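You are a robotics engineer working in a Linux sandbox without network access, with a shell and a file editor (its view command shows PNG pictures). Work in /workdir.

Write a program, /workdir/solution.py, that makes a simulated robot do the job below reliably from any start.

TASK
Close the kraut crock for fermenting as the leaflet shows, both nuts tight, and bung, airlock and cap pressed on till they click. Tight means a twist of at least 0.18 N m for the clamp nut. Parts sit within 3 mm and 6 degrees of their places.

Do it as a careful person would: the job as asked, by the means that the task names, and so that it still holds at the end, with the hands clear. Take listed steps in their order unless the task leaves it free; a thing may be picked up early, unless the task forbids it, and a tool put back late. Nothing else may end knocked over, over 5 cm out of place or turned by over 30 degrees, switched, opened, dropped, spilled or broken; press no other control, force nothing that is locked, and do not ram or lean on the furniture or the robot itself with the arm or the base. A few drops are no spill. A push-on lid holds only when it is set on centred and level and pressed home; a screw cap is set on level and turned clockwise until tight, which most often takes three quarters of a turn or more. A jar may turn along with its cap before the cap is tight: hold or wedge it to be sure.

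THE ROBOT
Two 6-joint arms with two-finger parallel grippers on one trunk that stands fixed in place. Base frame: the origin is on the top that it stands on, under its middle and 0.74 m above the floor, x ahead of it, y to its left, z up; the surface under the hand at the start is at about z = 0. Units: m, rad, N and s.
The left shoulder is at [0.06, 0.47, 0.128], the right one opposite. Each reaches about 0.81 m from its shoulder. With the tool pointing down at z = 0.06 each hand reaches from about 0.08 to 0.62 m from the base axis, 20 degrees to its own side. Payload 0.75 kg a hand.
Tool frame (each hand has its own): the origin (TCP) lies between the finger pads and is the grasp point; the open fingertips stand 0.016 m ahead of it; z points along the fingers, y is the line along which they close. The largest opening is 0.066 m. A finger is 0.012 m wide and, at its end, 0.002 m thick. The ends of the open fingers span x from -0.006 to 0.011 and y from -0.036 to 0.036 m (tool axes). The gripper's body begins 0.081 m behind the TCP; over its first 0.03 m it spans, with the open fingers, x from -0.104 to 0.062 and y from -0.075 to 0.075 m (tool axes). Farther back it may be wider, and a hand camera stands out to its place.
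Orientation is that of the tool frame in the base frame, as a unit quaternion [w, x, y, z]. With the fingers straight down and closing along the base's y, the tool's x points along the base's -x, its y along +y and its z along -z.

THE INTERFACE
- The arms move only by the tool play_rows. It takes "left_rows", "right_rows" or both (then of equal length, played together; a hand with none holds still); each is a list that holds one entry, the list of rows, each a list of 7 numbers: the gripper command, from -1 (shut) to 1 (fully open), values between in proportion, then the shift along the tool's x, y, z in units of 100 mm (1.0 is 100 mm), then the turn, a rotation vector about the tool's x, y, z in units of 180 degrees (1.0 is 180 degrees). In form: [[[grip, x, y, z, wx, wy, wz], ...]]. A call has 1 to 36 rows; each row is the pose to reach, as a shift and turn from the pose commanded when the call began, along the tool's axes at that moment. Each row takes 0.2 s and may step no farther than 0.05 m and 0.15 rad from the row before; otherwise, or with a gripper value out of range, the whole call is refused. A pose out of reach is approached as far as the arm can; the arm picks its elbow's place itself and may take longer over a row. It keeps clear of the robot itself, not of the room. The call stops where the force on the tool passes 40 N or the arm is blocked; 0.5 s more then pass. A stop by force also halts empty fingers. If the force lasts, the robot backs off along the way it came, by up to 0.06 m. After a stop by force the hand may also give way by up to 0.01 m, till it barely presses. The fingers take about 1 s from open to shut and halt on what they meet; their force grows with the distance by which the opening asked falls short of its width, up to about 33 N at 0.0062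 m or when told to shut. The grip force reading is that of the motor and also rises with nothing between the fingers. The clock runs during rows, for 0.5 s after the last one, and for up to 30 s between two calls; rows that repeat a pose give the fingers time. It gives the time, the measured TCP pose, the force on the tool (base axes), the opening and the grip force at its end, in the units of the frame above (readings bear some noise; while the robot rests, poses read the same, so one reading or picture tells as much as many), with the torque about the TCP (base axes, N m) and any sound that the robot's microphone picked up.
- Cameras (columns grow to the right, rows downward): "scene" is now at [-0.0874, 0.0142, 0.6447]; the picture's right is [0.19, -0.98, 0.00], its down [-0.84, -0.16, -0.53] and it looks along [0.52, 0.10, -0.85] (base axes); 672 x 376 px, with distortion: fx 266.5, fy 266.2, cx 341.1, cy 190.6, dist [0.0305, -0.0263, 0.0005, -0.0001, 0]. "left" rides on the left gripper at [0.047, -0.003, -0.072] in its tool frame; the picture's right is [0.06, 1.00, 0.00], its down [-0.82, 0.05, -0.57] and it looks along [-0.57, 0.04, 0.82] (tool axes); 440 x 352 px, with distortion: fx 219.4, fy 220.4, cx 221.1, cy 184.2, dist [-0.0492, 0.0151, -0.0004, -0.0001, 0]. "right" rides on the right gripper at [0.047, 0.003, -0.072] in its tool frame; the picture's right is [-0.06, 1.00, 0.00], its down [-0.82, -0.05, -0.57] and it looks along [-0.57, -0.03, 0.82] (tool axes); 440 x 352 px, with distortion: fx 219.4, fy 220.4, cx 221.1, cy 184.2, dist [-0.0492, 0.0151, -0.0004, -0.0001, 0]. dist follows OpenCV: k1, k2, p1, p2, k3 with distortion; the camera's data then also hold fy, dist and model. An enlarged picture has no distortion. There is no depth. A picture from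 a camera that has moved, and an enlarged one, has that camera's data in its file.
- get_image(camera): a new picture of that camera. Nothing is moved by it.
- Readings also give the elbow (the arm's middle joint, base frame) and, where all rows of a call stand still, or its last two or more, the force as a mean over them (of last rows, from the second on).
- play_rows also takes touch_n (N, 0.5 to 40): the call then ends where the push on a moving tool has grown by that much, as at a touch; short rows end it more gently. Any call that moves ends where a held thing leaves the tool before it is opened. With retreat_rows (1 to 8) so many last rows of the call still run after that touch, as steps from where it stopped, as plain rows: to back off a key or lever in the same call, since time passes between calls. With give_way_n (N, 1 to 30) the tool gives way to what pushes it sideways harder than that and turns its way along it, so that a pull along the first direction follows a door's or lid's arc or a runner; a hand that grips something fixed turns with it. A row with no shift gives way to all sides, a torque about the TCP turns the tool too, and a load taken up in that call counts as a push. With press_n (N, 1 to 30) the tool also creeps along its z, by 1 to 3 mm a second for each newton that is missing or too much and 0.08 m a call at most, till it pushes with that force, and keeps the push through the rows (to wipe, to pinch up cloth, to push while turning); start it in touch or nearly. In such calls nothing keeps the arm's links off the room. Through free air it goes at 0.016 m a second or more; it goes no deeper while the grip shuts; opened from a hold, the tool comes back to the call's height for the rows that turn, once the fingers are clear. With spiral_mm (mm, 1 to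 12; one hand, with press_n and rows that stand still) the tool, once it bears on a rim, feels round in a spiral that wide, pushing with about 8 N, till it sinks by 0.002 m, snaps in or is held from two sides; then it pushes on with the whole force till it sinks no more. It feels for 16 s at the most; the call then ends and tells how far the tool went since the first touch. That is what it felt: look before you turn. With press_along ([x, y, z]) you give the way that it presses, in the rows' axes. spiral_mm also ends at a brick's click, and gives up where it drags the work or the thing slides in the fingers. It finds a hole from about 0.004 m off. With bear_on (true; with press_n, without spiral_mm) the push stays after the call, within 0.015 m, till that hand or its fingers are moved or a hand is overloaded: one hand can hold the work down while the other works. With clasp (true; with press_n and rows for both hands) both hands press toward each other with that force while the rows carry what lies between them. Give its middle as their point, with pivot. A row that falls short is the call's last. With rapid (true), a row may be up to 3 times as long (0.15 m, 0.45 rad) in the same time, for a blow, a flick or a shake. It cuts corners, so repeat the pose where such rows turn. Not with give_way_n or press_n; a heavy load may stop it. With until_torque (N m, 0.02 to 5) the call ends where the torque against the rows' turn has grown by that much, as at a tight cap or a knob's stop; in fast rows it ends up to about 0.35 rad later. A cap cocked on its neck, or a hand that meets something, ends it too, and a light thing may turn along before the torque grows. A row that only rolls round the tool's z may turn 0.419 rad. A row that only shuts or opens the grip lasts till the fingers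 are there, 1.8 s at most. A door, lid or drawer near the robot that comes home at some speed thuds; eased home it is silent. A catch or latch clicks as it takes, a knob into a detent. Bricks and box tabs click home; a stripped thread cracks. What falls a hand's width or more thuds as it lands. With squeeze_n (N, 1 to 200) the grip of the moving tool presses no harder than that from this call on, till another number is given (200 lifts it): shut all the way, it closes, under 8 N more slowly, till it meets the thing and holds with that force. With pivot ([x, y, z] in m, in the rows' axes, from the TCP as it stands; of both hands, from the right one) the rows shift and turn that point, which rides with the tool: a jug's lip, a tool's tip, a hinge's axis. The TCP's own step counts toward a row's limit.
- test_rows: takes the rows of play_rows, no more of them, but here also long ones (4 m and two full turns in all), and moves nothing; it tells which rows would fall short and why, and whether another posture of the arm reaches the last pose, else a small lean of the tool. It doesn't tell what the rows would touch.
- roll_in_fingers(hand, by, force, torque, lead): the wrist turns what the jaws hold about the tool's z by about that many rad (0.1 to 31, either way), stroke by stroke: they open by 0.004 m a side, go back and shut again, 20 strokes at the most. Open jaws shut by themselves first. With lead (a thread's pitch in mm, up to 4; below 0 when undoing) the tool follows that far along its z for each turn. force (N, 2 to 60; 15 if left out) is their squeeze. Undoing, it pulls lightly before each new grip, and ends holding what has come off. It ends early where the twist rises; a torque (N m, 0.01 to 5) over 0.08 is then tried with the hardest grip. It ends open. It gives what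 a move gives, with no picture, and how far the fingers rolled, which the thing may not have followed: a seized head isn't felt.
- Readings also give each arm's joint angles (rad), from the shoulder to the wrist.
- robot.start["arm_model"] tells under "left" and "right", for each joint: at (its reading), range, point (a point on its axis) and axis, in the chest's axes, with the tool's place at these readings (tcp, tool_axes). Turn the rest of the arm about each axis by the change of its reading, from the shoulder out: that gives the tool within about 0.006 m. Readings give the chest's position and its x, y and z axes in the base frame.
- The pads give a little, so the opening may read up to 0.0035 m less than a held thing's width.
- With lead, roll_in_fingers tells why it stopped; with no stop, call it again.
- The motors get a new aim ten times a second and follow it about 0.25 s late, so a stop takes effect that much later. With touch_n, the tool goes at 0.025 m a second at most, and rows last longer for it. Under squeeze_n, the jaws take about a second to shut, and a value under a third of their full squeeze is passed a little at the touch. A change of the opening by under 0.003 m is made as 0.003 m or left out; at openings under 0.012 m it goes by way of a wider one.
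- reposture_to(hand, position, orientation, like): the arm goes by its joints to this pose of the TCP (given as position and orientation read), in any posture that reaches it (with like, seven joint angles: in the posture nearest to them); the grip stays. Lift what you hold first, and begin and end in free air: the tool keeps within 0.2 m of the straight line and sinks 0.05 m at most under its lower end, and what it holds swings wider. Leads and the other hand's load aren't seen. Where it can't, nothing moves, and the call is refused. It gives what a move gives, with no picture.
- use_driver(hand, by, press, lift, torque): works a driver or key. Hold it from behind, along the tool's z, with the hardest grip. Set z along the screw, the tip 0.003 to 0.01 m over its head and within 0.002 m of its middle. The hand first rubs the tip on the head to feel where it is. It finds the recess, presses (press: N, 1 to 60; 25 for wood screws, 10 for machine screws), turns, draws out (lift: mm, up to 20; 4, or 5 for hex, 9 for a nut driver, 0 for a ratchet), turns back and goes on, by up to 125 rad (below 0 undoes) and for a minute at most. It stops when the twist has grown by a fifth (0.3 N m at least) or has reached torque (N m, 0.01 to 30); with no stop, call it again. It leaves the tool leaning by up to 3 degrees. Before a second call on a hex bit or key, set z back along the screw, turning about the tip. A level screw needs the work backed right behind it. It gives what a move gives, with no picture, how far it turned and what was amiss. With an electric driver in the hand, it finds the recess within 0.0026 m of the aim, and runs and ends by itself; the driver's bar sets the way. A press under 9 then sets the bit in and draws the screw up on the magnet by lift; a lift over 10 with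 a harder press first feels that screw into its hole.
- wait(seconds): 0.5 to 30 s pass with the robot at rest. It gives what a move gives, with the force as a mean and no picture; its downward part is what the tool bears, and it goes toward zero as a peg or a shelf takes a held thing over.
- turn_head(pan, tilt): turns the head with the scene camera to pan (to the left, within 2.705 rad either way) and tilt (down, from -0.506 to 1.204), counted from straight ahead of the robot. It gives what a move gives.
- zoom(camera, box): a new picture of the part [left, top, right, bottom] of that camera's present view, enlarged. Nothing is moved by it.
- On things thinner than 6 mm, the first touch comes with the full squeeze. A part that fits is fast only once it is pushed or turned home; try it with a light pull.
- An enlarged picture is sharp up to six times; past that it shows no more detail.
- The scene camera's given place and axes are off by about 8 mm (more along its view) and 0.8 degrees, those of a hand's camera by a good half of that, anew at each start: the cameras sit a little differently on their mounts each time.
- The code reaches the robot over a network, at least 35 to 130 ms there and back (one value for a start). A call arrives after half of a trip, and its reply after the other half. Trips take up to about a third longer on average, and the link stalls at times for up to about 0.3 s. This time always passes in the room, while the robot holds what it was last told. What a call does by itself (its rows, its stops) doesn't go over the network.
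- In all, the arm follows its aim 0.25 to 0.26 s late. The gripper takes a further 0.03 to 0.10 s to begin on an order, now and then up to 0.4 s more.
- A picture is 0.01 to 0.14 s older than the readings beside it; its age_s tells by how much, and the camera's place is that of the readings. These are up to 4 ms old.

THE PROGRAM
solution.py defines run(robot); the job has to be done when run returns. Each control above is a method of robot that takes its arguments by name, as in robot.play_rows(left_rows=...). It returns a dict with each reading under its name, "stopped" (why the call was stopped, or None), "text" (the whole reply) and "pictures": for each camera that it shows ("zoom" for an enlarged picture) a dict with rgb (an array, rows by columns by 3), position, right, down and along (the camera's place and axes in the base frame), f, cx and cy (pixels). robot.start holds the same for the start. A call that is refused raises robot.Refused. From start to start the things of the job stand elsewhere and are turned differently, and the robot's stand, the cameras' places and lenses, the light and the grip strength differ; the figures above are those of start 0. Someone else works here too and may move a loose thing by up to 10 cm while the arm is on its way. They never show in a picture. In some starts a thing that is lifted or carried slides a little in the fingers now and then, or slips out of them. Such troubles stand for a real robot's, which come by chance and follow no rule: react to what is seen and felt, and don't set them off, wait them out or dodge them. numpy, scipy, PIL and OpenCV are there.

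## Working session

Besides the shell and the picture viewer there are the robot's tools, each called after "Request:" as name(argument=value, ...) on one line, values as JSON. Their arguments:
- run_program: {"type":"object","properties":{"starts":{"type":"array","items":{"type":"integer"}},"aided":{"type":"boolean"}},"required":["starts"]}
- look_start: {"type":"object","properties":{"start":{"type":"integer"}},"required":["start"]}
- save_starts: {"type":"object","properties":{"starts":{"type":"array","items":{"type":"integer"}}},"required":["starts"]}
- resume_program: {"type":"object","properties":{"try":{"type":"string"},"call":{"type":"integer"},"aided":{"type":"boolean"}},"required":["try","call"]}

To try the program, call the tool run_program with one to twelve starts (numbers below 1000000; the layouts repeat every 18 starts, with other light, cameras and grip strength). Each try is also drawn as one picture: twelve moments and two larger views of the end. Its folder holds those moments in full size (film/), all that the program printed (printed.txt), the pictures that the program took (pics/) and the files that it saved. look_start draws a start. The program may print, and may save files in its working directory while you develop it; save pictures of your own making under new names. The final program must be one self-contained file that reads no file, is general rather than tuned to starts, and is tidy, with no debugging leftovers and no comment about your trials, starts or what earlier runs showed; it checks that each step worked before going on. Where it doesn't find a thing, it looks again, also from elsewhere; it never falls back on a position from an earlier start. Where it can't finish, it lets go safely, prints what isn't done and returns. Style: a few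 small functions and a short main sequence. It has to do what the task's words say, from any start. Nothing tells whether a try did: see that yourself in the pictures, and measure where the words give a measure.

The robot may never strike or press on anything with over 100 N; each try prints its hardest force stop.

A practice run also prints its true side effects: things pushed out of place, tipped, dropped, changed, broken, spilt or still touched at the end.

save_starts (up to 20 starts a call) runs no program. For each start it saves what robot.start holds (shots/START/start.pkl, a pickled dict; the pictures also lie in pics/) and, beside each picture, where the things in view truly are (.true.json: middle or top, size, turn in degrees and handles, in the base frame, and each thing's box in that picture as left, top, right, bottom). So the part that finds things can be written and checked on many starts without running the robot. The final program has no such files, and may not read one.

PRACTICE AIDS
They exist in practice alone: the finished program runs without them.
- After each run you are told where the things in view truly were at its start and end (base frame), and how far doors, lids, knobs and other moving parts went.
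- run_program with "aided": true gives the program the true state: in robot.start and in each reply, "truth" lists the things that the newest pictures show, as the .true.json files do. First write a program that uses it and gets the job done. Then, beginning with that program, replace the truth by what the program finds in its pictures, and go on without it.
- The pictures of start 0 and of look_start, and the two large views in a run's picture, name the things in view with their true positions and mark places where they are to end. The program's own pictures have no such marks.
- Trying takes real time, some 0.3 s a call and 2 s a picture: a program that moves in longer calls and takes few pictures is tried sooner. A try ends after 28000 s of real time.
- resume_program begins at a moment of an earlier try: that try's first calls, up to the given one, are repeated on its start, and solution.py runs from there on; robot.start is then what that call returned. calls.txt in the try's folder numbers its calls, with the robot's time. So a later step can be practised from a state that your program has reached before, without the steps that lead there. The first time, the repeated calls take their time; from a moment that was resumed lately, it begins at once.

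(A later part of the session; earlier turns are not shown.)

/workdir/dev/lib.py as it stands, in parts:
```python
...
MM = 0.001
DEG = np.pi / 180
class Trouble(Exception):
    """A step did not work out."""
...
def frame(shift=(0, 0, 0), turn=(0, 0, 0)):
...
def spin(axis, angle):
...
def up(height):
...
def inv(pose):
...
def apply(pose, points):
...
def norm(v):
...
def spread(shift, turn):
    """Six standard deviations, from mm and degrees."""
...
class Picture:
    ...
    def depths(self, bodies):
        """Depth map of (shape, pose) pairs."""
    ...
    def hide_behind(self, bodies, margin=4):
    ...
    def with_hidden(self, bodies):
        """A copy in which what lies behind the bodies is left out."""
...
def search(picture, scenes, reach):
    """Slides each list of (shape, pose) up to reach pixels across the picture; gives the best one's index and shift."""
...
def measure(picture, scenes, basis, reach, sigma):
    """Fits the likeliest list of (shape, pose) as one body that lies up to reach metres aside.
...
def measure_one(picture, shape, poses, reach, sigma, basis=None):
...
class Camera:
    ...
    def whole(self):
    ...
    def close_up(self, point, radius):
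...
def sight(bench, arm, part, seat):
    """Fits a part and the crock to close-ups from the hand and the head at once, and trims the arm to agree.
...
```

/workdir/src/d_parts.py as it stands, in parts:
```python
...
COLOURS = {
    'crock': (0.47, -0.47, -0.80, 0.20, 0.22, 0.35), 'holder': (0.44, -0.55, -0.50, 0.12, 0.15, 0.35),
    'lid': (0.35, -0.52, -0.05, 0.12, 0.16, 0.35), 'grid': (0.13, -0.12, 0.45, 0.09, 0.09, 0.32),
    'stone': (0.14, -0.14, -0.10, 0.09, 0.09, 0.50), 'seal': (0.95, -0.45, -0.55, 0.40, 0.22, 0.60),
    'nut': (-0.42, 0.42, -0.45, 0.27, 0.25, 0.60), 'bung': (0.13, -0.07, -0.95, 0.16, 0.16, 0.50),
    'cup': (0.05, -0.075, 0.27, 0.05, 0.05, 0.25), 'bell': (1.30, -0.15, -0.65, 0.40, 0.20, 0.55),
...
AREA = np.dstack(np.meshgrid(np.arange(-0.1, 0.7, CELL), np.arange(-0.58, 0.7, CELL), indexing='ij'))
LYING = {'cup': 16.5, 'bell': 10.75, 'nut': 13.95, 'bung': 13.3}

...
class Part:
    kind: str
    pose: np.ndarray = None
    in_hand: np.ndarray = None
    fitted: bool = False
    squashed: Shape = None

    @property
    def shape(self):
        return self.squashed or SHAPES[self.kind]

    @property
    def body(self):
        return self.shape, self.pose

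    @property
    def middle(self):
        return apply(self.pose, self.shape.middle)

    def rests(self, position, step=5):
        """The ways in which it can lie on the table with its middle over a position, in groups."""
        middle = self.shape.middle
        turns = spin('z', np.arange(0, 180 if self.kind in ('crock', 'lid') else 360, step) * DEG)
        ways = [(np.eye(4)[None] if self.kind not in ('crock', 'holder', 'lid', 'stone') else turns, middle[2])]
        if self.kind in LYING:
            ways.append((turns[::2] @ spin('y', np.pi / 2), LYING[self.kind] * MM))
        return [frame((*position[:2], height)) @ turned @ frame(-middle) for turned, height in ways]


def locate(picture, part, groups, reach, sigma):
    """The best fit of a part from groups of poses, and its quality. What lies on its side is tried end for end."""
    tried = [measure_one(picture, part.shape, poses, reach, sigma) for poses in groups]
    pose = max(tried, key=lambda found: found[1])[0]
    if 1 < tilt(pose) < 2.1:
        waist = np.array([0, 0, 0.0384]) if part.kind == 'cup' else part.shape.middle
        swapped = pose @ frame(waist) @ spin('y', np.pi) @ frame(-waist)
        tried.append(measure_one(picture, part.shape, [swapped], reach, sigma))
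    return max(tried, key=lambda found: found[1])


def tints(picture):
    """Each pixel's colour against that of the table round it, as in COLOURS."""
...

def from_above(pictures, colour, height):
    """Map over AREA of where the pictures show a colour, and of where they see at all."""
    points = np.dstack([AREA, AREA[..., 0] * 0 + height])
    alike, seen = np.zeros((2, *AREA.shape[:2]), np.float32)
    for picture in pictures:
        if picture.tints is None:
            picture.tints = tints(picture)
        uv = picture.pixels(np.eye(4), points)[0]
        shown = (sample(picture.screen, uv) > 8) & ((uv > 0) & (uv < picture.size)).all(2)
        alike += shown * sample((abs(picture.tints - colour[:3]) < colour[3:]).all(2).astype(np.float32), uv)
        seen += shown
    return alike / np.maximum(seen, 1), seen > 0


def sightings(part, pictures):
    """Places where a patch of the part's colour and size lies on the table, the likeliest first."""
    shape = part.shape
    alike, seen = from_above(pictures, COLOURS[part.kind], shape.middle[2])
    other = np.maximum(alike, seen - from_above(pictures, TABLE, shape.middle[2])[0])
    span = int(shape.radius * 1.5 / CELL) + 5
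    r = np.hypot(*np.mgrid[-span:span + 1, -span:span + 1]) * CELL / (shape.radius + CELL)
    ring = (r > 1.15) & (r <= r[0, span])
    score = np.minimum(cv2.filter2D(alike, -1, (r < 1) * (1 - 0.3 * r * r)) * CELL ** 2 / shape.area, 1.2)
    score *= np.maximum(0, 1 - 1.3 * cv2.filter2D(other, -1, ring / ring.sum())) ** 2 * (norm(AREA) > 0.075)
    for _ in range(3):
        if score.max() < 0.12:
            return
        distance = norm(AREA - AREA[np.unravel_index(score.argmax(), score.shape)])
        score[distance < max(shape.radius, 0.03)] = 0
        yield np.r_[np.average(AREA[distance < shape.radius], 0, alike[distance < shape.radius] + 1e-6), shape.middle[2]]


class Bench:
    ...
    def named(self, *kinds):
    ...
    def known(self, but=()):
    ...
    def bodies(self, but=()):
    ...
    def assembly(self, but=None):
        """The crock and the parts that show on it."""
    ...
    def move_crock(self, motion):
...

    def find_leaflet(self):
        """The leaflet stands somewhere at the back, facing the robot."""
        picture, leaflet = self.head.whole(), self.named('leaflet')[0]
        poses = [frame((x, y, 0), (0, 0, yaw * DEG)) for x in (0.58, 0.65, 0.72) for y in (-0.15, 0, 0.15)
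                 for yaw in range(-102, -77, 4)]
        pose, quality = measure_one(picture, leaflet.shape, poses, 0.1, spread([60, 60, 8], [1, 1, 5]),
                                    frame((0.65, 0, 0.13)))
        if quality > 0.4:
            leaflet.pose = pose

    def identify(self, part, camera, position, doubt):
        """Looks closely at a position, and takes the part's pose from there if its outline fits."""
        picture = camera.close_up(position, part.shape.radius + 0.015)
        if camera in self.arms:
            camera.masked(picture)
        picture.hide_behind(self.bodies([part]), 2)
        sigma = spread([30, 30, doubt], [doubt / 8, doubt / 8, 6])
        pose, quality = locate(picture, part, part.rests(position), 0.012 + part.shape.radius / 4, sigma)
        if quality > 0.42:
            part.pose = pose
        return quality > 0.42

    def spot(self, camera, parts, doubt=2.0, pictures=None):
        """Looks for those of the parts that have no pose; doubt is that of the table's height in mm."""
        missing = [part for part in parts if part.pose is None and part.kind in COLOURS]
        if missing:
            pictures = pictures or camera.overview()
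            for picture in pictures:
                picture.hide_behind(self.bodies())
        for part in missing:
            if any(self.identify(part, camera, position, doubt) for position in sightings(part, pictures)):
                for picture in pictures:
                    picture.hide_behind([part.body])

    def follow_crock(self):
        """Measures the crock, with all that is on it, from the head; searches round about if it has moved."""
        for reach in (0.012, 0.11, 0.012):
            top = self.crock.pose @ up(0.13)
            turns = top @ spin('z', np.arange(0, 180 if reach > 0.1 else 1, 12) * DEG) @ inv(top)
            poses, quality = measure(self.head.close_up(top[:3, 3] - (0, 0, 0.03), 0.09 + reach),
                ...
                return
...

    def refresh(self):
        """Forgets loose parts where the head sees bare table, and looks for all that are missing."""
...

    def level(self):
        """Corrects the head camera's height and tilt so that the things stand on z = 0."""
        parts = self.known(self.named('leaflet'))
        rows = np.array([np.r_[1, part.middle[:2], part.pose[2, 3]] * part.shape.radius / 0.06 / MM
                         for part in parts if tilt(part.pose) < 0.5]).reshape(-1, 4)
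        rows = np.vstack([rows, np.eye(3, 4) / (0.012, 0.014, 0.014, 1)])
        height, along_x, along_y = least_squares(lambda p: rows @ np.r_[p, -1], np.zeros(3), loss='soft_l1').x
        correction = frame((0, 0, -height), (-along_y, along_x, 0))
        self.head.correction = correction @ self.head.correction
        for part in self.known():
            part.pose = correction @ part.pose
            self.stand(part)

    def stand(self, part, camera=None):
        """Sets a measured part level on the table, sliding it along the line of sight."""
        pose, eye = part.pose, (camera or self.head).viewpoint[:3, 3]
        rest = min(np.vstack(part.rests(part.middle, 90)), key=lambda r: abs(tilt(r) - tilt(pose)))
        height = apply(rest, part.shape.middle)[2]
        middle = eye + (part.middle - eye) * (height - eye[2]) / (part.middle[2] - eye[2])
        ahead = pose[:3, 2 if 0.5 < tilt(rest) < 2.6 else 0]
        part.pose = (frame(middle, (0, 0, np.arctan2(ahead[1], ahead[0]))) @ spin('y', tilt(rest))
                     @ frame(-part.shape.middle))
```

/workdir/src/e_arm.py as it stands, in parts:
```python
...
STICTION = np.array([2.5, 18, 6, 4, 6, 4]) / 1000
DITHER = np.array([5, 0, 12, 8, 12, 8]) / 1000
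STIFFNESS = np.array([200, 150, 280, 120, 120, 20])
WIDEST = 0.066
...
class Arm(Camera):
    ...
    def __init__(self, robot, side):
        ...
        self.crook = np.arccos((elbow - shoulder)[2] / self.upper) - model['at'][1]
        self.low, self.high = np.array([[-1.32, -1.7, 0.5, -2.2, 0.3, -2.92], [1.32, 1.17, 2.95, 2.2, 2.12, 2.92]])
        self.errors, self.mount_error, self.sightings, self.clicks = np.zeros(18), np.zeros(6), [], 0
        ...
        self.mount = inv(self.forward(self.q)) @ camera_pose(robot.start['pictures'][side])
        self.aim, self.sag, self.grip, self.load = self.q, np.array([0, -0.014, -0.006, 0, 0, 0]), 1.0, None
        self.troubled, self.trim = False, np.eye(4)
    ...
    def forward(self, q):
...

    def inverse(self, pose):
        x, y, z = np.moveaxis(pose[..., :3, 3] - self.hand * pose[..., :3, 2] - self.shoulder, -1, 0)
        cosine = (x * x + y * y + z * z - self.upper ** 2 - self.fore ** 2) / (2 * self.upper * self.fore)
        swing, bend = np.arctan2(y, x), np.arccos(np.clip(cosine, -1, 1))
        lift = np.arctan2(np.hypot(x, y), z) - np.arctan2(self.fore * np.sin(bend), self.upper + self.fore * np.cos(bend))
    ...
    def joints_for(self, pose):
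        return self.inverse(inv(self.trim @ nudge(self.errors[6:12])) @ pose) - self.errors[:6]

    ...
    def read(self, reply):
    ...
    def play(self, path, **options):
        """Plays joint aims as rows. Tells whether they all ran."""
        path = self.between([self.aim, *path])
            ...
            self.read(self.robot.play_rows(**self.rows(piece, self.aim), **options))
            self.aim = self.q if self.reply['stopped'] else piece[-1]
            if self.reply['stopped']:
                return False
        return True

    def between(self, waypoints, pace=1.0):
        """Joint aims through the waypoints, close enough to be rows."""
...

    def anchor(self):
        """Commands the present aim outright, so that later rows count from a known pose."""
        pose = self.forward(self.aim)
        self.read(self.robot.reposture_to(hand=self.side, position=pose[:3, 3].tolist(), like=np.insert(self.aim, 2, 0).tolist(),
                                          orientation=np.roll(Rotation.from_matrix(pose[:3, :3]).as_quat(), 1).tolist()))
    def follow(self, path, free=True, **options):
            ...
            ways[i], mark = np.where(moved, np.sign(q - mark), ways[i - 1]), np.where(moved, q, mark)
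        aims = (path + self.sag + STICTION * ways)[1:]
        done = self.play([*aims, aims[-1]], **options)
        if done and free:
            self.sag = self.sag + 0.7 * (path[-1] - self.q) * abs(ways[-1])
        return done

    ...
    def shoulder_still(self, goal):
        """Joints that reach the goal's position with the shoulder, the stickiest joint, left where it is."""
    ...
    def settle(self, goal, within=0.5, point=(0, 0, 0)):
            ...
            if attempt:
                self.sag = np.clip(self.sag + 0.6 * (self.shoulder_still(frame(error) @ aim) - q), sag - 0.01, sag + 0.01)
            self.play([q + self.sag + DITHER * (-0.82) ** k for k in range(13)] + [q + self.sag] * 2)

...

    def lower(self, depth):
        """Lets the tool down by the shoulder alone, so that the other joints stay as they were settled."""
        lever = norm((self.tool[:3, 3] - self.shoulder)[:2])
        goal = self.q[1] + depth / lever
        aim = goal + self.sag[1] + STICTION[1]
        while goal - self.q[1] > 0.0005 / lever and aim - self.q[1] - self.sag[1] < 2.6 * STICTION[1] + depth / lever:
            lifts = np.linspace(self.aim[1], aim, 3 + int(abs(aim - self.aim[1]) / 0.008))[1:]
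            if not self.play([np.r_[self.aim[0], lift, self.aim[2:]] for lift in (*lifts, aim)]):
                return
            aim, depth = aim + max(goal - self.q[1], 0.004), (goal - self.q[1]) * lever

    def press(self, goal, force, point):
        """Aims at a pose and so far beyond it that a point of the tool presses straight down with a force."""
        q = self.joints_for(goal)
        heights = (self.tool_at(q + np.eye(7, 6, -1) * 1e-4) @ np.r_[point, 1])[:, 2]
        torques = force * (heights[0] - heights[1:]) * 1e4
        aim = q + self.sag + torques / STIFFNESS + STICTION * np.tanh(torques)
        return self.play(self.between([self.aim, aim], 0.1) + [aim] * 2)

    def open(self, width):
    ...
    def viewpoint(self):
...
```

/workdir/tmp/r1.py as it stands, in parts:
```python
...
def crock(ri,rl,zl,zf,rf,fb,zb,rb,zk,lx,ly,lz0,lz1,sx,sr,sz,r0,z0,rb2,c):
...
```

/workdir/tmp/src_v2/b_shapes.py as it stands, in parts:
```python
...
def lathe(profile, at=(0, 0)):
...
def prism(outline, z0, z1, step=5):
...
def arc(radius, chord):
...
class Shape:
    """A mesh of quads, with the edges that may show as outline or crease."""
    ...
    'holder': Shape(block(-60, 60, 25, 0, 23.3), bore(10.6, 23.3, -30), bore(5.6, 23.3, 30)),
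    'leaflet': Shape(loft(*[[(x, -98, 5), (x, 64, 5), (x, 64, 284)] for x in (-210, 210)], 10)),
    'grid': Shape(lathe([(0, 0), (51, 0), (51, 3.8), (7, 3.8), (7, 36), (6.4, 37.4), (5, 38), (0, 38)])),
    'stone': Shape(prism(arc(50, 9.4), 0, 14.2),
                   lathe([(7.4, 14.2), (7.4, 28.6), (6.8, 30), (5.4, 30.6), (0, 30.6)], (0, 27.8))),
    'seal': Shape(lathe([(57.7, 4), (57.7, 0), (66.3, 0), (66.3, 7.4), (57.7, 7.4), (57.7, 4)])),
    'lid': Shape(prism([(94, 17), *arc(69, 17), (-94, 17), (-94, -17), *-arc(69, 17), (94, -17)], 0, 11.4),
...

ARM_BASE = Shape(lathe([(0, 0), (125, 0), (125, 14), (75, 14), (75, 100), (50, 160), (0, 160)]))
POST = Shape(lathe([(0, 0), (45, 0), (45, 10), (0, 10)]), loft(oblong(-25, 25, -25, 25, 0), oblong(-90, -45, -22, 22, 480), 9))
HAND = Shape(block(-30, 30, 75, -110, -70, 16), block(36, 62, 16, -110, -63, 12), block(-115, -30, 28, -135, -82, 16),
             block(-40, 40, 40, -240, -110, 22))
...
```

Request:
resume_program(try="030_start2", call=780, aided=true)

```text
start 2: the program ran to its end; ended at 1665 s after 126 calls; force stops 0; side effects: none; picture: runs/033_start2/film.png
truly, at the start (base frame, m): kraut crock middle [0.365, 0.05, 0.075], turned -90.0 degrees; pressing grid middle [0.107, 0.156, 0.019], turned 27.0 degrees; weight stone middle [0.409, 0.253, 0.016], turned -79.0 degrees; weight stone middle [0.306, 0.223, 0.016], turned -101.0 degrees; rubber seal middle [0.479, 0.481, 0.004], turned 24.0 degrees; crock lid middle [0.466, -0.273, 0.013], turned -108.0 degrees; airlock bell middle [0.188, -0.074, 0.015], turned 55.0 degrees; clamp nut middle [0.554, 0.221, 0.008], turned -30.0 degrees; clamp nut middle [0.476, 0.164, 0.008], turned 98.0 degrees; rubber bung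 middle [0.33, -0.249, 0.012], turned 12.0 degrees; airlock cup middle [0.527, -0.106, 0.017], turned 140.0 degrees; dust cap middle [0.282, -0.421, 0.006], turned 138.0 degrees; airlock holder middle [0.285, -0.12, 0.012], turned -90.0 degrees; kraut crock leaflet middle [0.694, 0.05, 0.133], turned -90.0 degrees
truly, at the end (base frame, m): kraut crock middle [0.372, 0.048, 0.075], turned -86.0 degrees; rubber seal middle [0.373, 0.048, 0.119], turned -32.0 degrees; crock lid middle [0.373, 0.048, 0.136], turned -86.0 degrees; airlock bell middle [0.188, -0.074, 0.015], turned 55.0 degrees; clamp nut middle [0.367, 0.128, 0.142], turned -111.0 degrees; clamp nut middle [0.378, -0.032, 0.142], turned 45.0 degrees; rubber bung middle [0.33, -0.249, 0.012], turned 12.0 degrees; airlock cup middle [0.527, -0.106, 0.017], turned 140.0 degrees; dust cap middle [0.282, -0.421, 0.006], turned 138.0 degrees; airlock holder middle [0.285, -0.12, 0.012], turned -90.0 degrees; kraut crock leaflet middle [0.694, 0.05, 0.133], turned -90.0 degrees
```

```bash
cd /workdir && grep -E '\] (G|R|EXC|STOP)' runs/033_start2/notes.txt
```

```text
[811] G 0 0 30 in [-1.2  0.2  5.9] 32.5 18/0.30 18/0.23 18/0.28 23/0.32 26/0.31 25/0.39 29/0.40 [-85.0, -92.0] [-85.0, -99.0] dz -0.2
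[832] G 0 -3 30 in [-0.2 -0.4  1.7] 33.2 23/0.32 29/0.36 22/0.28 27/0.36 27/0.30 21/0.32 23/0.34 [-85.0, -99.0] [-85.0, -103.0] dz 0.1
[850] G 3 -3 30 in [4.  0.  2.8] 32.7 19/0.25 24/0.30 26/0.34 28/0.39 26/0.37 27/0.33 20/0.31 [-86.0, -103.0] [-86.0, -106.0] dz -0.3
[872] G 0 -3 200 in [-0.1 -0.1  1.9] 32.8 16/0.24 20/0.29 26/0.38 27/0.29 25/0.33 21/0.35 21/0.32 [-86.0, -106.0] [-86.0, -109.0] dz -0.6
[895] G 0 0 200 in [-0.2 -0.2  4.4] 33.1 16/0.24 19/0.25 22/0.28 22/0.33 27/0.33 25/0.38 26/0.36 [-86.0, -109.0] [-86.0, -111.0] dz -0.4
[903] STOP the twist at the wrist rose to the torque asked for
[904] R ['clock: 1648.5', 'fingers rolled: 0.07', 'strokes: 2', 'stopped: the twist at the wrist rose to the torque asked for'] [-86.0, -111.0]
[905] STOP the twist at the wrist rose to the torque asked for
[906] R ['clock: 1665.4', 'fingers rolled: 0.0', 'strokes: 2', 'stopped: the twist at the wrist rose to the torque asked for'] [-86.0, -111.0]
```

```bash
cd /workdir && rm -rf tmp/src_v3 && cp -r src tmp/src_v3 && python3 - <<'E'
import re
def sub(f,a,b):
    s=open('src/'+f).read(); assert s.count(a)==1,(f,a,s.count(a)); open('src/'+f,'w').write(s.replace(a,b))
# shapes
sub('b_shapes.py',"[(x, -98, 5), (x, 64, 5), (x, 64, 284)]","[(x, -98, 4), (x, 53, 4), (x, 53, 265)]")
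sub('b_shapes.py',"""Shape(prism(arc(50, 9.4), 0, 14.2),
                   lathe([(7.4, 14.2), (7.4, 28.6), (6.8, 30), (5.4, 30.6), (0, 30.6)], (0, 27.8))),""",
"""Shape(prism(arc(49.8, 9.3), 0, 14.4),
                   lathe([(7.7, 14.4), (7.7, 28.3), (7.1, 29.7), (5.7, 30.3), (0, 30.3)], (0, 27.9))),""")
sub('b_shapes.py',"Shape(lathe([(57.7, 4), (57.7, 0), (66.3, 0), (66.3, 7.4), (57.7, 7.4), (57.7, 4)])),",
"""Shape(lathe([(57.8, 4), (57.8, 0.7), (58.5, 0), (65.9, 0), (66.6, 0.7), (66.6, 7.2), (65.9, 7.9), (58.5, 7.9),
                         (57.8, 7.2), (57.8, 4)])),""")
sub('b_shapes.py',"""

ARM_BASE =""","""
DRUM = Shape(lathe([(0, -150), (71, -150), (71, -8), (0, -8)]))
ARM_BASE =""")
# parts
sub('d_parts.py',"""    squashed: Shape = None
""","""    squashed: Shape = None
    not_at: np.ndarray = None
    misses: int = 0
""")
sub('d_parts.py',"""LYING = {""","""OPEN_TABLE = (norm(AREA) > 0.075) & ((AREA[..., 0] > 0.08) | (abs(AREA[..., 1]) < 0.36))
LYING = {""")
sub('d_parts.py',"** 2 * (norm(AREA) > 0.075)","** 2 * OPEN_TABLE")
sub('d_parts.py',"""def locate(picture, part, groups, reach, sigma):""",'''def best_turn(picture, bodies, widest):
    """The turn about the first body's axis at which lugs, ears and nuts fit best; the round middle is left out."""
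    shape, axis = bodies[0]
    turns = axis @ spin('z', np.arange(-widest, widest + 1, 3) * DEG) @ inv(axis)
    return turns[search(picture.with_hidden([(DRUM, axis @ up(2 * shape.middle[2]))]),
                        [[(shape, turn @ pose) for shape, pose in bodies] for turn in turns], 6)[0]]


def locate(picture, part, groups, reach, sigma):''')
sub('d_parts.py',"""        tried.append(measure_one(picture, part.shape, [swapped], reach, sigma))
""","""        tried.append(measure_one(picture, part.shape, [swapped], reach, sigma))
    elif part.kind in ('crock', 'lid'):
        tried.append(measure_one(picture, part.shape, [best_turn(picture, [(part.shape, pose)], 90) @ pose], 0.004, sigma))
""")
sub('d_parts.py','''def from_above(''','''def has_colour(picture, part, pose):
    """Whether the part's colour shows where it would be in a pose."""
    shown = picture.depths([(part.shape, pose)]) < np.minimum(picture.screen + 0.004, 8)
    colour = np.array(COLOURS[part.kind])
    alike = (abs(tints(picture)[shown] - colour[:3]) < colour[3:] * (1.3, 1.3, 3)).all(1)
    return alike.sum() > 0.4 * len(alike) + 30


def from_above(''')
s=open('src/d_parts.py').read()
a=s.index('    def find_leaflet'); b=s.index('    def identify')
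s=s[:a]+'''    def find_leaflet(self, doubt):
        """The leaflet stands somewhere at the back, facing the robot; doubt is that of the table's height in mm."""
        picture, leaflet = self.head.whole(), self.named('leaflet')[0]
        picture.hide_behind(self.bodies([leaflet]), 2)
        groups = [[frame((x, y, 0), (0, 0, yaw * DEG)) for y in (0, -0.15, 0.15) for yaw in range(-105, -74, 3)]
                  for x in (0.58, 0.65, 0.72)]
        pose, quality = locate(picture, leaflet, groups, 0.1, spread([60, 60, doubt], [doubt / 8, doubt / 8, 5]))
        if quality > 0.5:
            leaflet.pose = pose

'''+s[b:]
s=s.replace('''that have no pose; doubt is that of the table's height in mm."""''','''that have no pose."""''')
s=s.replace('''            if any(self.identify(part, camera, position, doubt) for position in sightings(part, pictures)):
''','''            places = [place for place in sightings(part, pictures)
                      if camera is not self.head or part.not_at is None or norm(place - part.not_at) > 0.02]
            if any(self.identify(part, camera, place, doubt) for place in places):
''')
a=s.index('    def follow_crock'); b=s.index('    def refresh')
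s=s[:a]+'''    def crock_motion(self, picture, parts, reach, widest):
        """How the crock has slid and turned (by up to some degrees) in a picture, and the fit's quality."""
        def slid(motion, reach):
            poses, quality = measure(picture, [[(part.shape, motion @ part.pose) for part in parts]],
                                     motion @ self.crock.pose @ up(0.13), reach,
                                     spread([reach / MM, reach / MM, 0.05], [0.005, 0.005, 3]))
            return poses[0] @ inv(self.crock.pose), quality

        motion, quality = slid(np.eye(4), reach)
        turn = best_turn(picture, [(part.shape, motion @ part.pose) for part in parts], widest) if widest else np.eye(4)
        return (motion, quality) if turn[0, 0] > 0.9999 else max((motion, quality), slid(turn @ motion, 0.006), key=lambda f: f[1])

    def follow_crock(self):
        """Measures the crock, with all that is on it, from the head; searches round about if it has moved."""
        for reach in (0.012, 0.11, 0.012):
            picture = self.head.close_up(apply(self.crock.pose, np.array([0, 0, 0.1])), 0.09 + reach)
            motion, quality = self.crock_motion(picture, self.assembly(), reach, 90)
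            if quality > 0.5 or reach > 0.1:
                self.move_crock(motion)
            if quality > 0.5 and reach < 0.1:
                return
        raise Trouble('the crock is not to be seen')

    def find_on_crock(self, part, place):
        """Looks from the head for a part at or near its place on the crock."""
        picture = self.head.close_up(place[:3, 3], 0.09)
        picture.hide_behind([other.body for other in self.assembly(but=part)], 1)
        tilts = [frame(turn=(x * DEG, y * DEG, 0)) for x in (0, -4, 4) for y in (0, -4, 4)]
        groups = [[place], [place @ up(0.004) @ tilted for tilted in tilts]] + [[part.pose]] * (part.pose is not None)
        pose, quality = locate(picture, part, groups, 0.012, spread([8, 8, 1], [2, 2, 5]))
        part.pose = pose if quality > 0.4 and has_colour(picture, part, pose) else None

'''+s[b:]
a=s.index('    def level'); b=s.index('    def stand')
s=s[:a]+'''    def level(self):
        """Corrects the head camera's height and tilt so that the large things stand upright on z = 0."""
        rows = [np.eye(3, 4) / (0.015, 0.014, 0.014, 1)]
        for part in self.known(self.named('leaflet')):
            rows.append(np.r_[1, part.middle[:2], part.pose[2, 3]] * part.shape.radius / 0.06 / MM)
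            rows.append(np.c_[np.eye(2, 3, 1), -part.pose[:2, 2]] * part.shape.radius / 0.1 / (0.4 * DEG))
        height, along_x, along_y = least_squares(lambda p: np.vstack(rows) @ np.r_[p, -1], np.zeros(3), loss='soft_l1').x
        correction = frame((0, 0, -height), (-along_y, along_x, 0))
        self.head.correction = correction @ self.head.correction
        for part in self.known():
            part.pose = correction @ part.pose
            self.stand(part)

    def stand(self, part):
        """Sets a measured part upright on the table, sliding it along the head's line of sight."""
        eye, middle = self.head.viewpoint[:3, 3], part.shape.middle
        position = eye + (part.middle - eye) * (middle[2] - eye[2]) / (part.middle[2] - eye[2])
        part.pose = frame(position, (0, 0, np.arctan2(part.pose[1, 0], part.pose[0, 0]))) @ frame(-middle)

    def take_stock(self):
        """Levels the head camera by the large things, then looks for the rest."""
        large = self.named('crock', 'holder', 'lid', 'grid')
        self.find_leaflet(12)
        self.spot(self.head, large, doubt=12)
        self.level()
        for part in large:
            if part.pose is not None:
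                self.identify(part, self.head, part.middle, 6)
        self.level()
        self.find_leaflet(3)
        self.spot(self.head, self.parts)
'''
open('src/d_parts.py','w').write(s)

# arm
f='e_arm.py'
sub(f,"STIFFNESS = np.array([200, 150, 280, 120, 120, 20])","""SAG = np.array([0, -10, -6, 0, 0, 0]) / 1000
SAG_WHEN_STRETCHED = np.array([0, -23, 0, 0, 0, 0]) / 1000
STIFFNESS = np.array([200, 150, 280, 120, 120, 13])""")
sub(f,"[[-1.32, -1.7, 0.5, -2.2, 0.3, -2.92]","[[-1.32, -1.7, 0.72, -2.2, 0.3, -2.92]")
sub(f,"self.q, np.array([0, -0.014, -0.006, 0, 0, 0]), 1.0, None","self.q, np.zeros(6), 1.0, None")
sub(f,"def inverse(self, pose):","def inverse(self, pose, least_bend=0.0):")
sub(f,"np.arccos(np.clip(cosine, -1, 1))","np.arccos(np.clip(cosine, -1, np.cos(least_bend)))")
sub(f,"@ pose) - self.errors[:6]","@ pose, 0.5 + self.errors[2]) - self.errors[:6]")
sub(f,"""    @property
    def tool(self):""",'''    def holding(self, q):
        """The aim that holds the joints at q against gravity."""
        return q + SAG + SAG_WHEN_STRETCHED * np.sin(q[..., 1:2] + self.crook) + self.sag

    def learn_sag(self, error):
        self.sag = np.clip(self.sag + error, -0.015, 0.015)

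    @property
    def tool(self):''')
sub(f,'''        """Plays joint aims as rows. Tells whether they all ran."""''','''        """Plays joint aims as rows. Tells whether they all ran; any stop but one on torque is trouble."""''')
sub(f,"""            self.aim = self.q if self.reply['stopped'] else piece[-1]
            if self.reply['stopped']:
                return False
        return True
""","""            stop = self.reply['stopped']
            self.aim = self.q if stop else piece[-1]
            if stop and 'torque grew' in stop:
                return False
            if stop or abs(self.aim - self.q).max() > 0.2:
                self.anchor(self.holding(self.q))
                raise Trouble(f'the arm was held up: {stop}')
        return True
""")
sub(f,'''    def anchor(self):
        """Commands the present aim outright, so that later rows count from a known pose."""
        pose = self.forward(self.aim)
''','''    def anchor(self, aim):
        """Commands an aim close by outright, so that later rows count from a known pose."""
        self.aim, pose = aim, self.forward(aim)
''')
sub(f,"like=np.insert(self.aim, 2, 0)","like=np.insert(aim, 2, 0)")
sub(f,"aims = (path + self.sag + STICTION * ways)[1:]","aims = (self.holding(path) + STICTION * ways)[1:]")
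sub(f,"self.sag = self.sag + 0.7 * (path[-1] - self.q) * abs(ways[-1])","self.learn_sag(0.5 * (path[-1] - self.q) * abs(ways[-1]))")
sub(f,"""        sag = self.sag
""","")
sub(f,"self.sag = np.clip(self.sag + 0.6 * (self.shoulder_still(frame(error) @ aim) - q), sag - 0.01, sag + 0.01)","self.learn_sag(0.6 * (self.shoulder_still(frame(error) @ aim) - q))")
sub(f,"self.play([q + self.sag + DITHER * (-0.82) ** k for k in range(13)] + [q + self.sag] * 2)","self.play([self.holding(q) + DITHER * share for share in (*(-0.82) ** np.arange(13), 0, 0)])")
s=open('src/'+f).read()
a=s.index('    def lower'); b=s.index('    def press')
s=s[:a]+'''    def lower(self, depth):
        """Lets the tool down, or till it bears lightly, by the shoulder alone: the other joints stay as settled."""
        lever = norm((self.tool[:3, 3] - self.shoulder)[:2])
        goal = self.q[1] + depth / lever
        for _ in range(30):
            level, left = self.holding(self.q)[1] + STICTION[1], goal - self.q[1]
            aim = level + min(left, 0.016)
            if left < 0.0005 / lever or self.aim[1] > level + 0.024:
                return
            lifts = np.linspace(self.aim[1], max(aim, self.aim[1] + np.clip(left, 0.003, 0.008)), 4)[[1, 2, 3, 3]]
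            self.play([np.r_[self.aim[0], lift, self.aim[2:]] for lift in lifts])

    def relax(self):
        self.play([self.holding(self.q)] * 2)

'''+s[b:]
s=s.replace("aim = q + self.sag + torques","aim = self.holding(q) + torques").replace("        return self.play(self.between([self.aim, aim], 0.1)","        self.play(self.between([self.aim, aim], 0.1)")
open('src/'+f,'w').write(s)
E
grep -n "anchor" src/*.py
```

```text
src/e_arm.py:102:                self.anchor(self.holding(self.q))
src/e_arm.py:122:    def anchor(self, aim):
src/g_handling.py:25:            arm.anchor()
src/z_main.py:26:        arm.anchor()
```

```bash
cd /workdir; ls -la src dev; wc -l src/*
```

```text
dev:
total 160
drwxr-xr-x 2 agent agent  4096 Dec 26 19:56 .
drwxr-xr-x 9 agent agent  4096 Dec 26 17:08 ..
-rw-r--r-- 1 agent agent  1200 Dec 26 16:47 arm0.py
-rw-r--r-- 1 agent agent  1202 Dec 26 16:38 base0.py
-rw-r--r-- 1 agent agent  3833 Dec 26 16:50 geo.py
-rw-r--r-- 1 agent agent  1145 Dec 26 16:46 kin0.py
-rw-r--r-- 1 agent agent 70160 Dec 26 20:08 lib.py
-rw-r--r-- 1 agent agent   587 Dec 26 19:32 mv.py
-rwxr-xr-x 1 agent agent   204 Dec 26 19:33 n.sh
-rw-r--r-- 1 agent agent  3420 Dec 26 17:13 shapes_p.py
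-rwxr-xr-x 1 agent agent   362 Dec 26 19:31 sum.sh
-rw-r--r-- 1 agent agent  1986 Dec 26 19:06 util.py
-rw-r--r-- 1 agent agent   963 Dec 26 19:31 v.py
-rw-r--r-- 1 agent agent  5809 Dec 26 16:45 v0.py
-rw-r--r-- 1 agent agent  1654 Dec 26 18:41 view.py
-rw-r--r-- 1 agent agent  1704 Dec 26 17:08 x_collect.py
-rw-r--r-- 1 agent agent  6405 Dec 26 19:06 x_dev.py
-rw-r--r-- 1 agent agent  1623 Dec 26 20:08 x_e.py
-rw-r--r-- 1 agent agent  1045 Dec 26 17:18 x_find.py
-rw-r--r-- 1 agent agent   604 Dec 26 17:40 x_job.py
-rw-r--r-- 1 agent agent  1012 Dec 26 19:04 x_t.py

src:
total 100
drwxr-xr-x 2 agent agent  4096 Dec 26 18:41 .
drwxr-xr-x 9 agent agent  4096 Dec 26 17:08 ..
-rw-r--r-- 1 agent agent  2026 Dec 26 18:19 a_geometry.py
-rw-r--r-- 1 agent agent  6204 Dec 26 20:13 b_shapes.py
-rw-r--r-- 1 agent agent 10383 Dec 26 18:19 c_vision.py
-rw-r--r-- 1 agent agent 14042 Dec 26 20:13 d_parts.py
-rw-r--r-- 1 agent agent 13210 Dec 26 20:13 e_arm.py
-rw-r--r-- 1 agent agent  9386 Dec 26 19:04 f_plan.py
-rw-r--r-- 1 agent agent  4390 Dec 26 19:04 g_handling.py
-rw-r--r-- 1 agent agent  7813 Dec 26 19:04 h_fitting.py
-rw-r--r-- 1 agent agent  3502 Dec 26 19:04 i_nuts.py
-rw-r--r-- 1 agent agent  2740 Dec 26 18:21 z_main.py
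   79 src/a_geometry.py
  117 src/b_shapes.py
  207 src/c_vision.py
  269 src/d_parts.py
  255 src/e_arm.py
  195 src/f_plan.py
  109 src/g_handling.py
  181 src/h_fitting.py
   71 src/i_nuts.py
   71 src/z_main.py
 1554 total
```

```bash
cd /workdir; cat src/a_*.py src/b_*.py
```

```text
"""Closes a kraut crock: grid, stones, seal, lid, nuts, bung, airlock cup, bell and cap.

Parts are found by colour and measured by fitting their outlines to the pictures. Each arm is
calibrated against them, and each part is lined up with its seat by sight before it goes down.
Poses are 4 x 4 matrices in the base frame; shapes are given in mm.
"""
import copy
import itertools
from dataclasses import dataclass

import cv2
import numpy as np
from scipy.optimize import least_squares
from scipy.spatial.transform import Rotation

MM = 0.001
DEG = np.pi / 180


class Trouble(Exception):
    """A step did not work out."""


# ---------------------------------------------------------------- poses

def frame(shift=(0, 0, 0), turn=(0, 0, 0)):
    shift, turn = np.broadcast_arrays(np.array(shift, float), np.array(turn, float))
    pose = np.tile(np.eye(4), (shift.size // 3, 1, 1))
    pose[:, :3, :3] = Rotation.from_rotvec(turn.reshape(-1, 3).copy()).as_matrix()
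    pose[:, :3, 3] = shift.reshape(-1, 3)
    return pose.reshape(*shift.shape[:-1], 4, 4)


def spin(axis, angle):
    return frame(turn=np.multiply.outer(angle, np.eye(3)['xyz'.index(axis)]))


def up(height):
    return frame(np.multiply.outer(height, (0, 0, 1)))


def nudge(x):
    return frame(x[..., :3], x[..., 3:6])


def nudge_about(point, x):
    return frame(point) @ nudge(x) @ frame(-point)


def twist(pose):
    turn = Rotation.from_matrix(pose[..., :3, :3].reshape(-1, 3, 3)).as_rotvec()
    return np.concatenate([pose[..., :3, 3], turn.reshape(*pose.shape[:-2], 3)], -1)


def inv(pose):
    return np.linalg.inv(pose)


def apply(pose, points):
    return points @ pose[:3, :3].T + pose[:3, 3]


def norm(v):
    return np.linalg.norm(v, axis=-1)


def unit(v):
    return v / np.maximum(norm(v), 1e-12)[..., None]


def spread(shift, turn):
    """Six standard deviations, from mm and degrees."""
    return np.r_[np.ones(3) * shift * MM, np.ones(3) * turn * DEG]


def tilt(pose):
    return np.arccos(np.clip(pose[..., 2, 2], -1, 1))


# ---------------------------------------------------------------- shapes

def divide(points, step, scale=1):
    points = np.array(points, float)
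    runs = [np.linspace(a, b, max(1, int(norm((b - a) * scale) / step + 0.99)), endpoint=False)
            for a, b in zip(points, points[1:])]
    return np.vstack(runs + [points[-1:]])


def lathe(profile, at=(0, 0)):
    r, z = divide(profile, 6 if np.max(profile) > 60 else 4).T
    a = np.linspace(0, 2 * np.pi, 24 if r.max() < 5 else 56 if r.max() < 30 else 96, endpoint=False)
    return np.dstack([at[0] + np.outer(r, np.cos(a)), at[1] + np.outer(r, np.sin(a)), np.outer(z, a * 0 + 1)])


def loft(low, high, step=5):
    """A solid between two outlines of (x, y, z) corners."""
    corners = np.hstack([low, high])
    ring = divide([*corners, corners[0]], step * 1.4)[:-1]
    low, high = ring[:, :3], ring[:, 3:]
    levels = [low * 0 + low.mean(0), low, high, high * 0 + high.mean(0)]
    runs = [np.linspace(a, b, int(norm(b - a).mean() / step) + 1, endpoint=False) for a, b in zip(levels, levels[1:])]
    return np.vstack(runs + [levels[-1:]])


def prism(outline, z0, z1, step=5):
    return loft(*[[(x, y, z) for x, y in outline] for z in (z0, z1)], step)


def oblong(x0, x1, y0, y1, z):
    return np.array([(x0, y0, z), (x1, y0, z), (x1, y1, z), (x0, y1, z)], float)


def block(x0, x1, y, z0, z1, step=5):
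    return loft(oblong(x0, x1, -y, y, z0), oblong(x0, x1, -y, y, z1), step)


def arc(radius, chord):
    a = np.linspace(np.arcsin(chord / radius), np.pi - np.arcsin(chord / radius), 40)
    return radius * np.c_[np.cos(a), np.sin(a)]


def bore(radius, z, x):
    return lathe([(radius + 0.4, z + 0.01), (radius, z), (radius, z - 4)], (x, 0))


class Shape:
    """A mesh of quads, with the edges that may show as outline or crease."""

    def __init__(self, *skins, creases=True):
        self.skins, faces, edges = skins, [], []
        for skin in skins:
            v = skin * MM
            w = np.roll(v, -1, 1)
            quads = np.stack([v[:-1], w[:-1], w[1:], v[1:]], 2)
            n = unit(np.cross(quads[:, :, 2] - quads[:, :, 0], quads[:, :, 3] - quads[:, :, 1]))
            faces.append(np.concatenate([quads, n[:, :, None]], 2).reshape(-1, 5, 3))
            edges.append(np.stack([v[1:-1], w[1:-1], n[:-1], n[1:]], 2).reshape(-1, 4, 3))
            edges.append(np.stack([v[:-1], v[1:], np.roll(n, 1, 1), n], 2).reshape(-1, 4, 3))
        faces, edges = np.vstack(faces), np.vstack(edges)
        edges = edges[(edges[:, 2] * edges[:, 3]).sum(1) < 0.99999]
        self.quads, self.normals = faces[:, :4], faces[:, 4]
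        self.points, self.along, self.sides = edges[:, :2].mean(1), edges[:, 1] - edges[:, 0], edges[:, 2:]
        self.sharp = ((edges[:, 2] * edges[:, 3]).sum(1) < 0.3) & creases
        corners = faces[:, 0]
        self.cloud = corners[np.unique(np.round(corners / 0.005), axis=0, return_index=True)[1]]
        self.middle = (corners.min(0) + corners.max(0)) / 2
        self.radius = norm(corners - self.middle).max()
        self.area = np.cross(faces[:, 2] - faces[:, 0], faces[:, 3] - faces[:, 1])[:, 2].clip(0).sum() / 2


STUD = 80
SHAPES = {
    'crock': Shape(
        lathe([(49, 0), (59, 5.5), (63.5, 18), (64.5, 98), (65.8, 106), (67.8, 110), (67.8, 113), (67.2, 114.4), (65.7, 115),
               (57.6, 115), (56.8, 115.8), (56.8, 119.1), (56.1, 119.8), (54.7, 119.8), (54, 119.1), (54, 73.5), (0, 73.5)]),
        block(60, 92.7, 13.7, 102, 113.6), block(-92.7, -60, 13.7, 102, 113.6),
        *[lathe([(2.9, 113.6), (2.9, 148.1), (2.3, 148.7), (0, 148.7)], (x, 0)) for x in (STUD, -STUD)]),
    'holder': Shape(block(-60, 60, 25, 0, 23.3), bore(10.6, 23.3, -30), bore(5.6, 23.3, 30)),
    'leaflet': Shape(loft(*[[(x, -98, 4), (x, 53, 4), (x, 53, 265)] for x in (-210, 210)], 10)),
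    'grid': Shape(lathe([(0, 0), (51, 0), (51, 3.8), (7, 3.8), (7, 36), (6.4, 37.4), (5, 38), (0, 38)])),
    'stone': Shape(prism(arc(49.8, 9.3), 0, 14.4),
                   lathe([(7.7, 14.4), (7.7, 28.3), (7.1, 29.7), (5.7, 30.3), (0, 30.3)], (0, 27.9))),
    'seal': Shape(lathe([(57.8, 4), (57.8, 0.7), (58.5, 0), (65.9, 0), (66.6, 0.7), (66.6, 7.2), (65.9, 7.9), (58.5, 7.9),
                         (57.8, 7.2), (57.8, 4)])),
    'lid': Shape(prism([(94, 17), *arc(69, 17), (-94, 17), (-94, -17), *-arc(69, 17), (94, -17)], 0, 11.4),
                 lathe([(21.8, 11.4), (21.8, 25), (10, 25), (10, 11.4)]), bore(3.7, 11.4, STUD), bore(3.7, 11.4, -STUD)),
    'nut': Shape(lathe([(3.2, 5), (3.2, 0), (13.95, 0), (13.95, 14.6), (3.2, 14.6), (3.2, 10)])),
    'bung': Shape(lathe([(0, 0), (8.6, 0), (9.5, 12.2), (15, 12.2), (15, 22.4), (14.2, 23.2), (4.7, 23.2), (4.7, 18)])),
    'cup': Shape(lathe([(0, 0), (4, 0), (4.95, 2), (4.95, 19.2), (15.5, 19.2), (16.5, 20.2), (16.5, 59), (13.8, 59),
                        (13.8, 22)]), lathe([(16.4, 36.95), (16.55, 36.95), (16.55, 38.45), (16.4, 38.45)])),
    'bell': Shape(lathe([(0, 0), (10.75, 0), (10.75, 28.2), (9.75, 29.2), (0, 29.2)])),
    'cap': Shape(lathe([(0, 0), (19.85, 0), (19.85, 10.3), (18.85, 11.3), (0, 11.3)])),
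}

DRUM = Shape(lathe([(0, -150), (71, -150), (71, -8), (0, -8)]))
ARM_BASE = Shape(lathe([(0, 0), (125, 0), (125, 14), (75, 14), (75, 100), (50, 160), (0, 160)]))
POST = Shape(lathe([(0, 0), (45, 0), (45, 10), (0, 10)]), loft(oblong(-25, 25, -25, 25, 0), oblong(-90, -45, -22, 22, 480), 9))
HAND = Shape(block(-30, 30, 75, -110, -70, 16), block(36, 62, 16, -110, -63, 12), block(-115, -30, 28, -135, -82, 16),
             block(-40, 40, 40, -240, -110, 22))


def finger(back):
    """The finger on the +y side, from its tip to `back` along the tool's z."""
    tip = np.array([(-1.75, 0, 16), (8.16, 0, 16), (8.16, 1.6, 16), (-1.75, 1.6, 16)])
    knuckle = np.array([(-11, 1.6, -20), (14, 1.6, -20), (15.5, 17, -20), (-6, 12, -20)])
    skin = loft(tip + (knuckle - tip) * (16 - back) / 36, tip, 2 if back > -30 else 8)
    return [Shape(s, creases=False) for s in (skin, skin[:, ::-1] * (1, -1, 1))]


FINGER_TIPS, FINGERS = finger(-20), finger(-60)


def fingers(shapes, tool, opening):
    return [(shape, tool @ frame((0, side * opening / 2, 0))) for shape, side in zip(shapes, (1, -1))]
```

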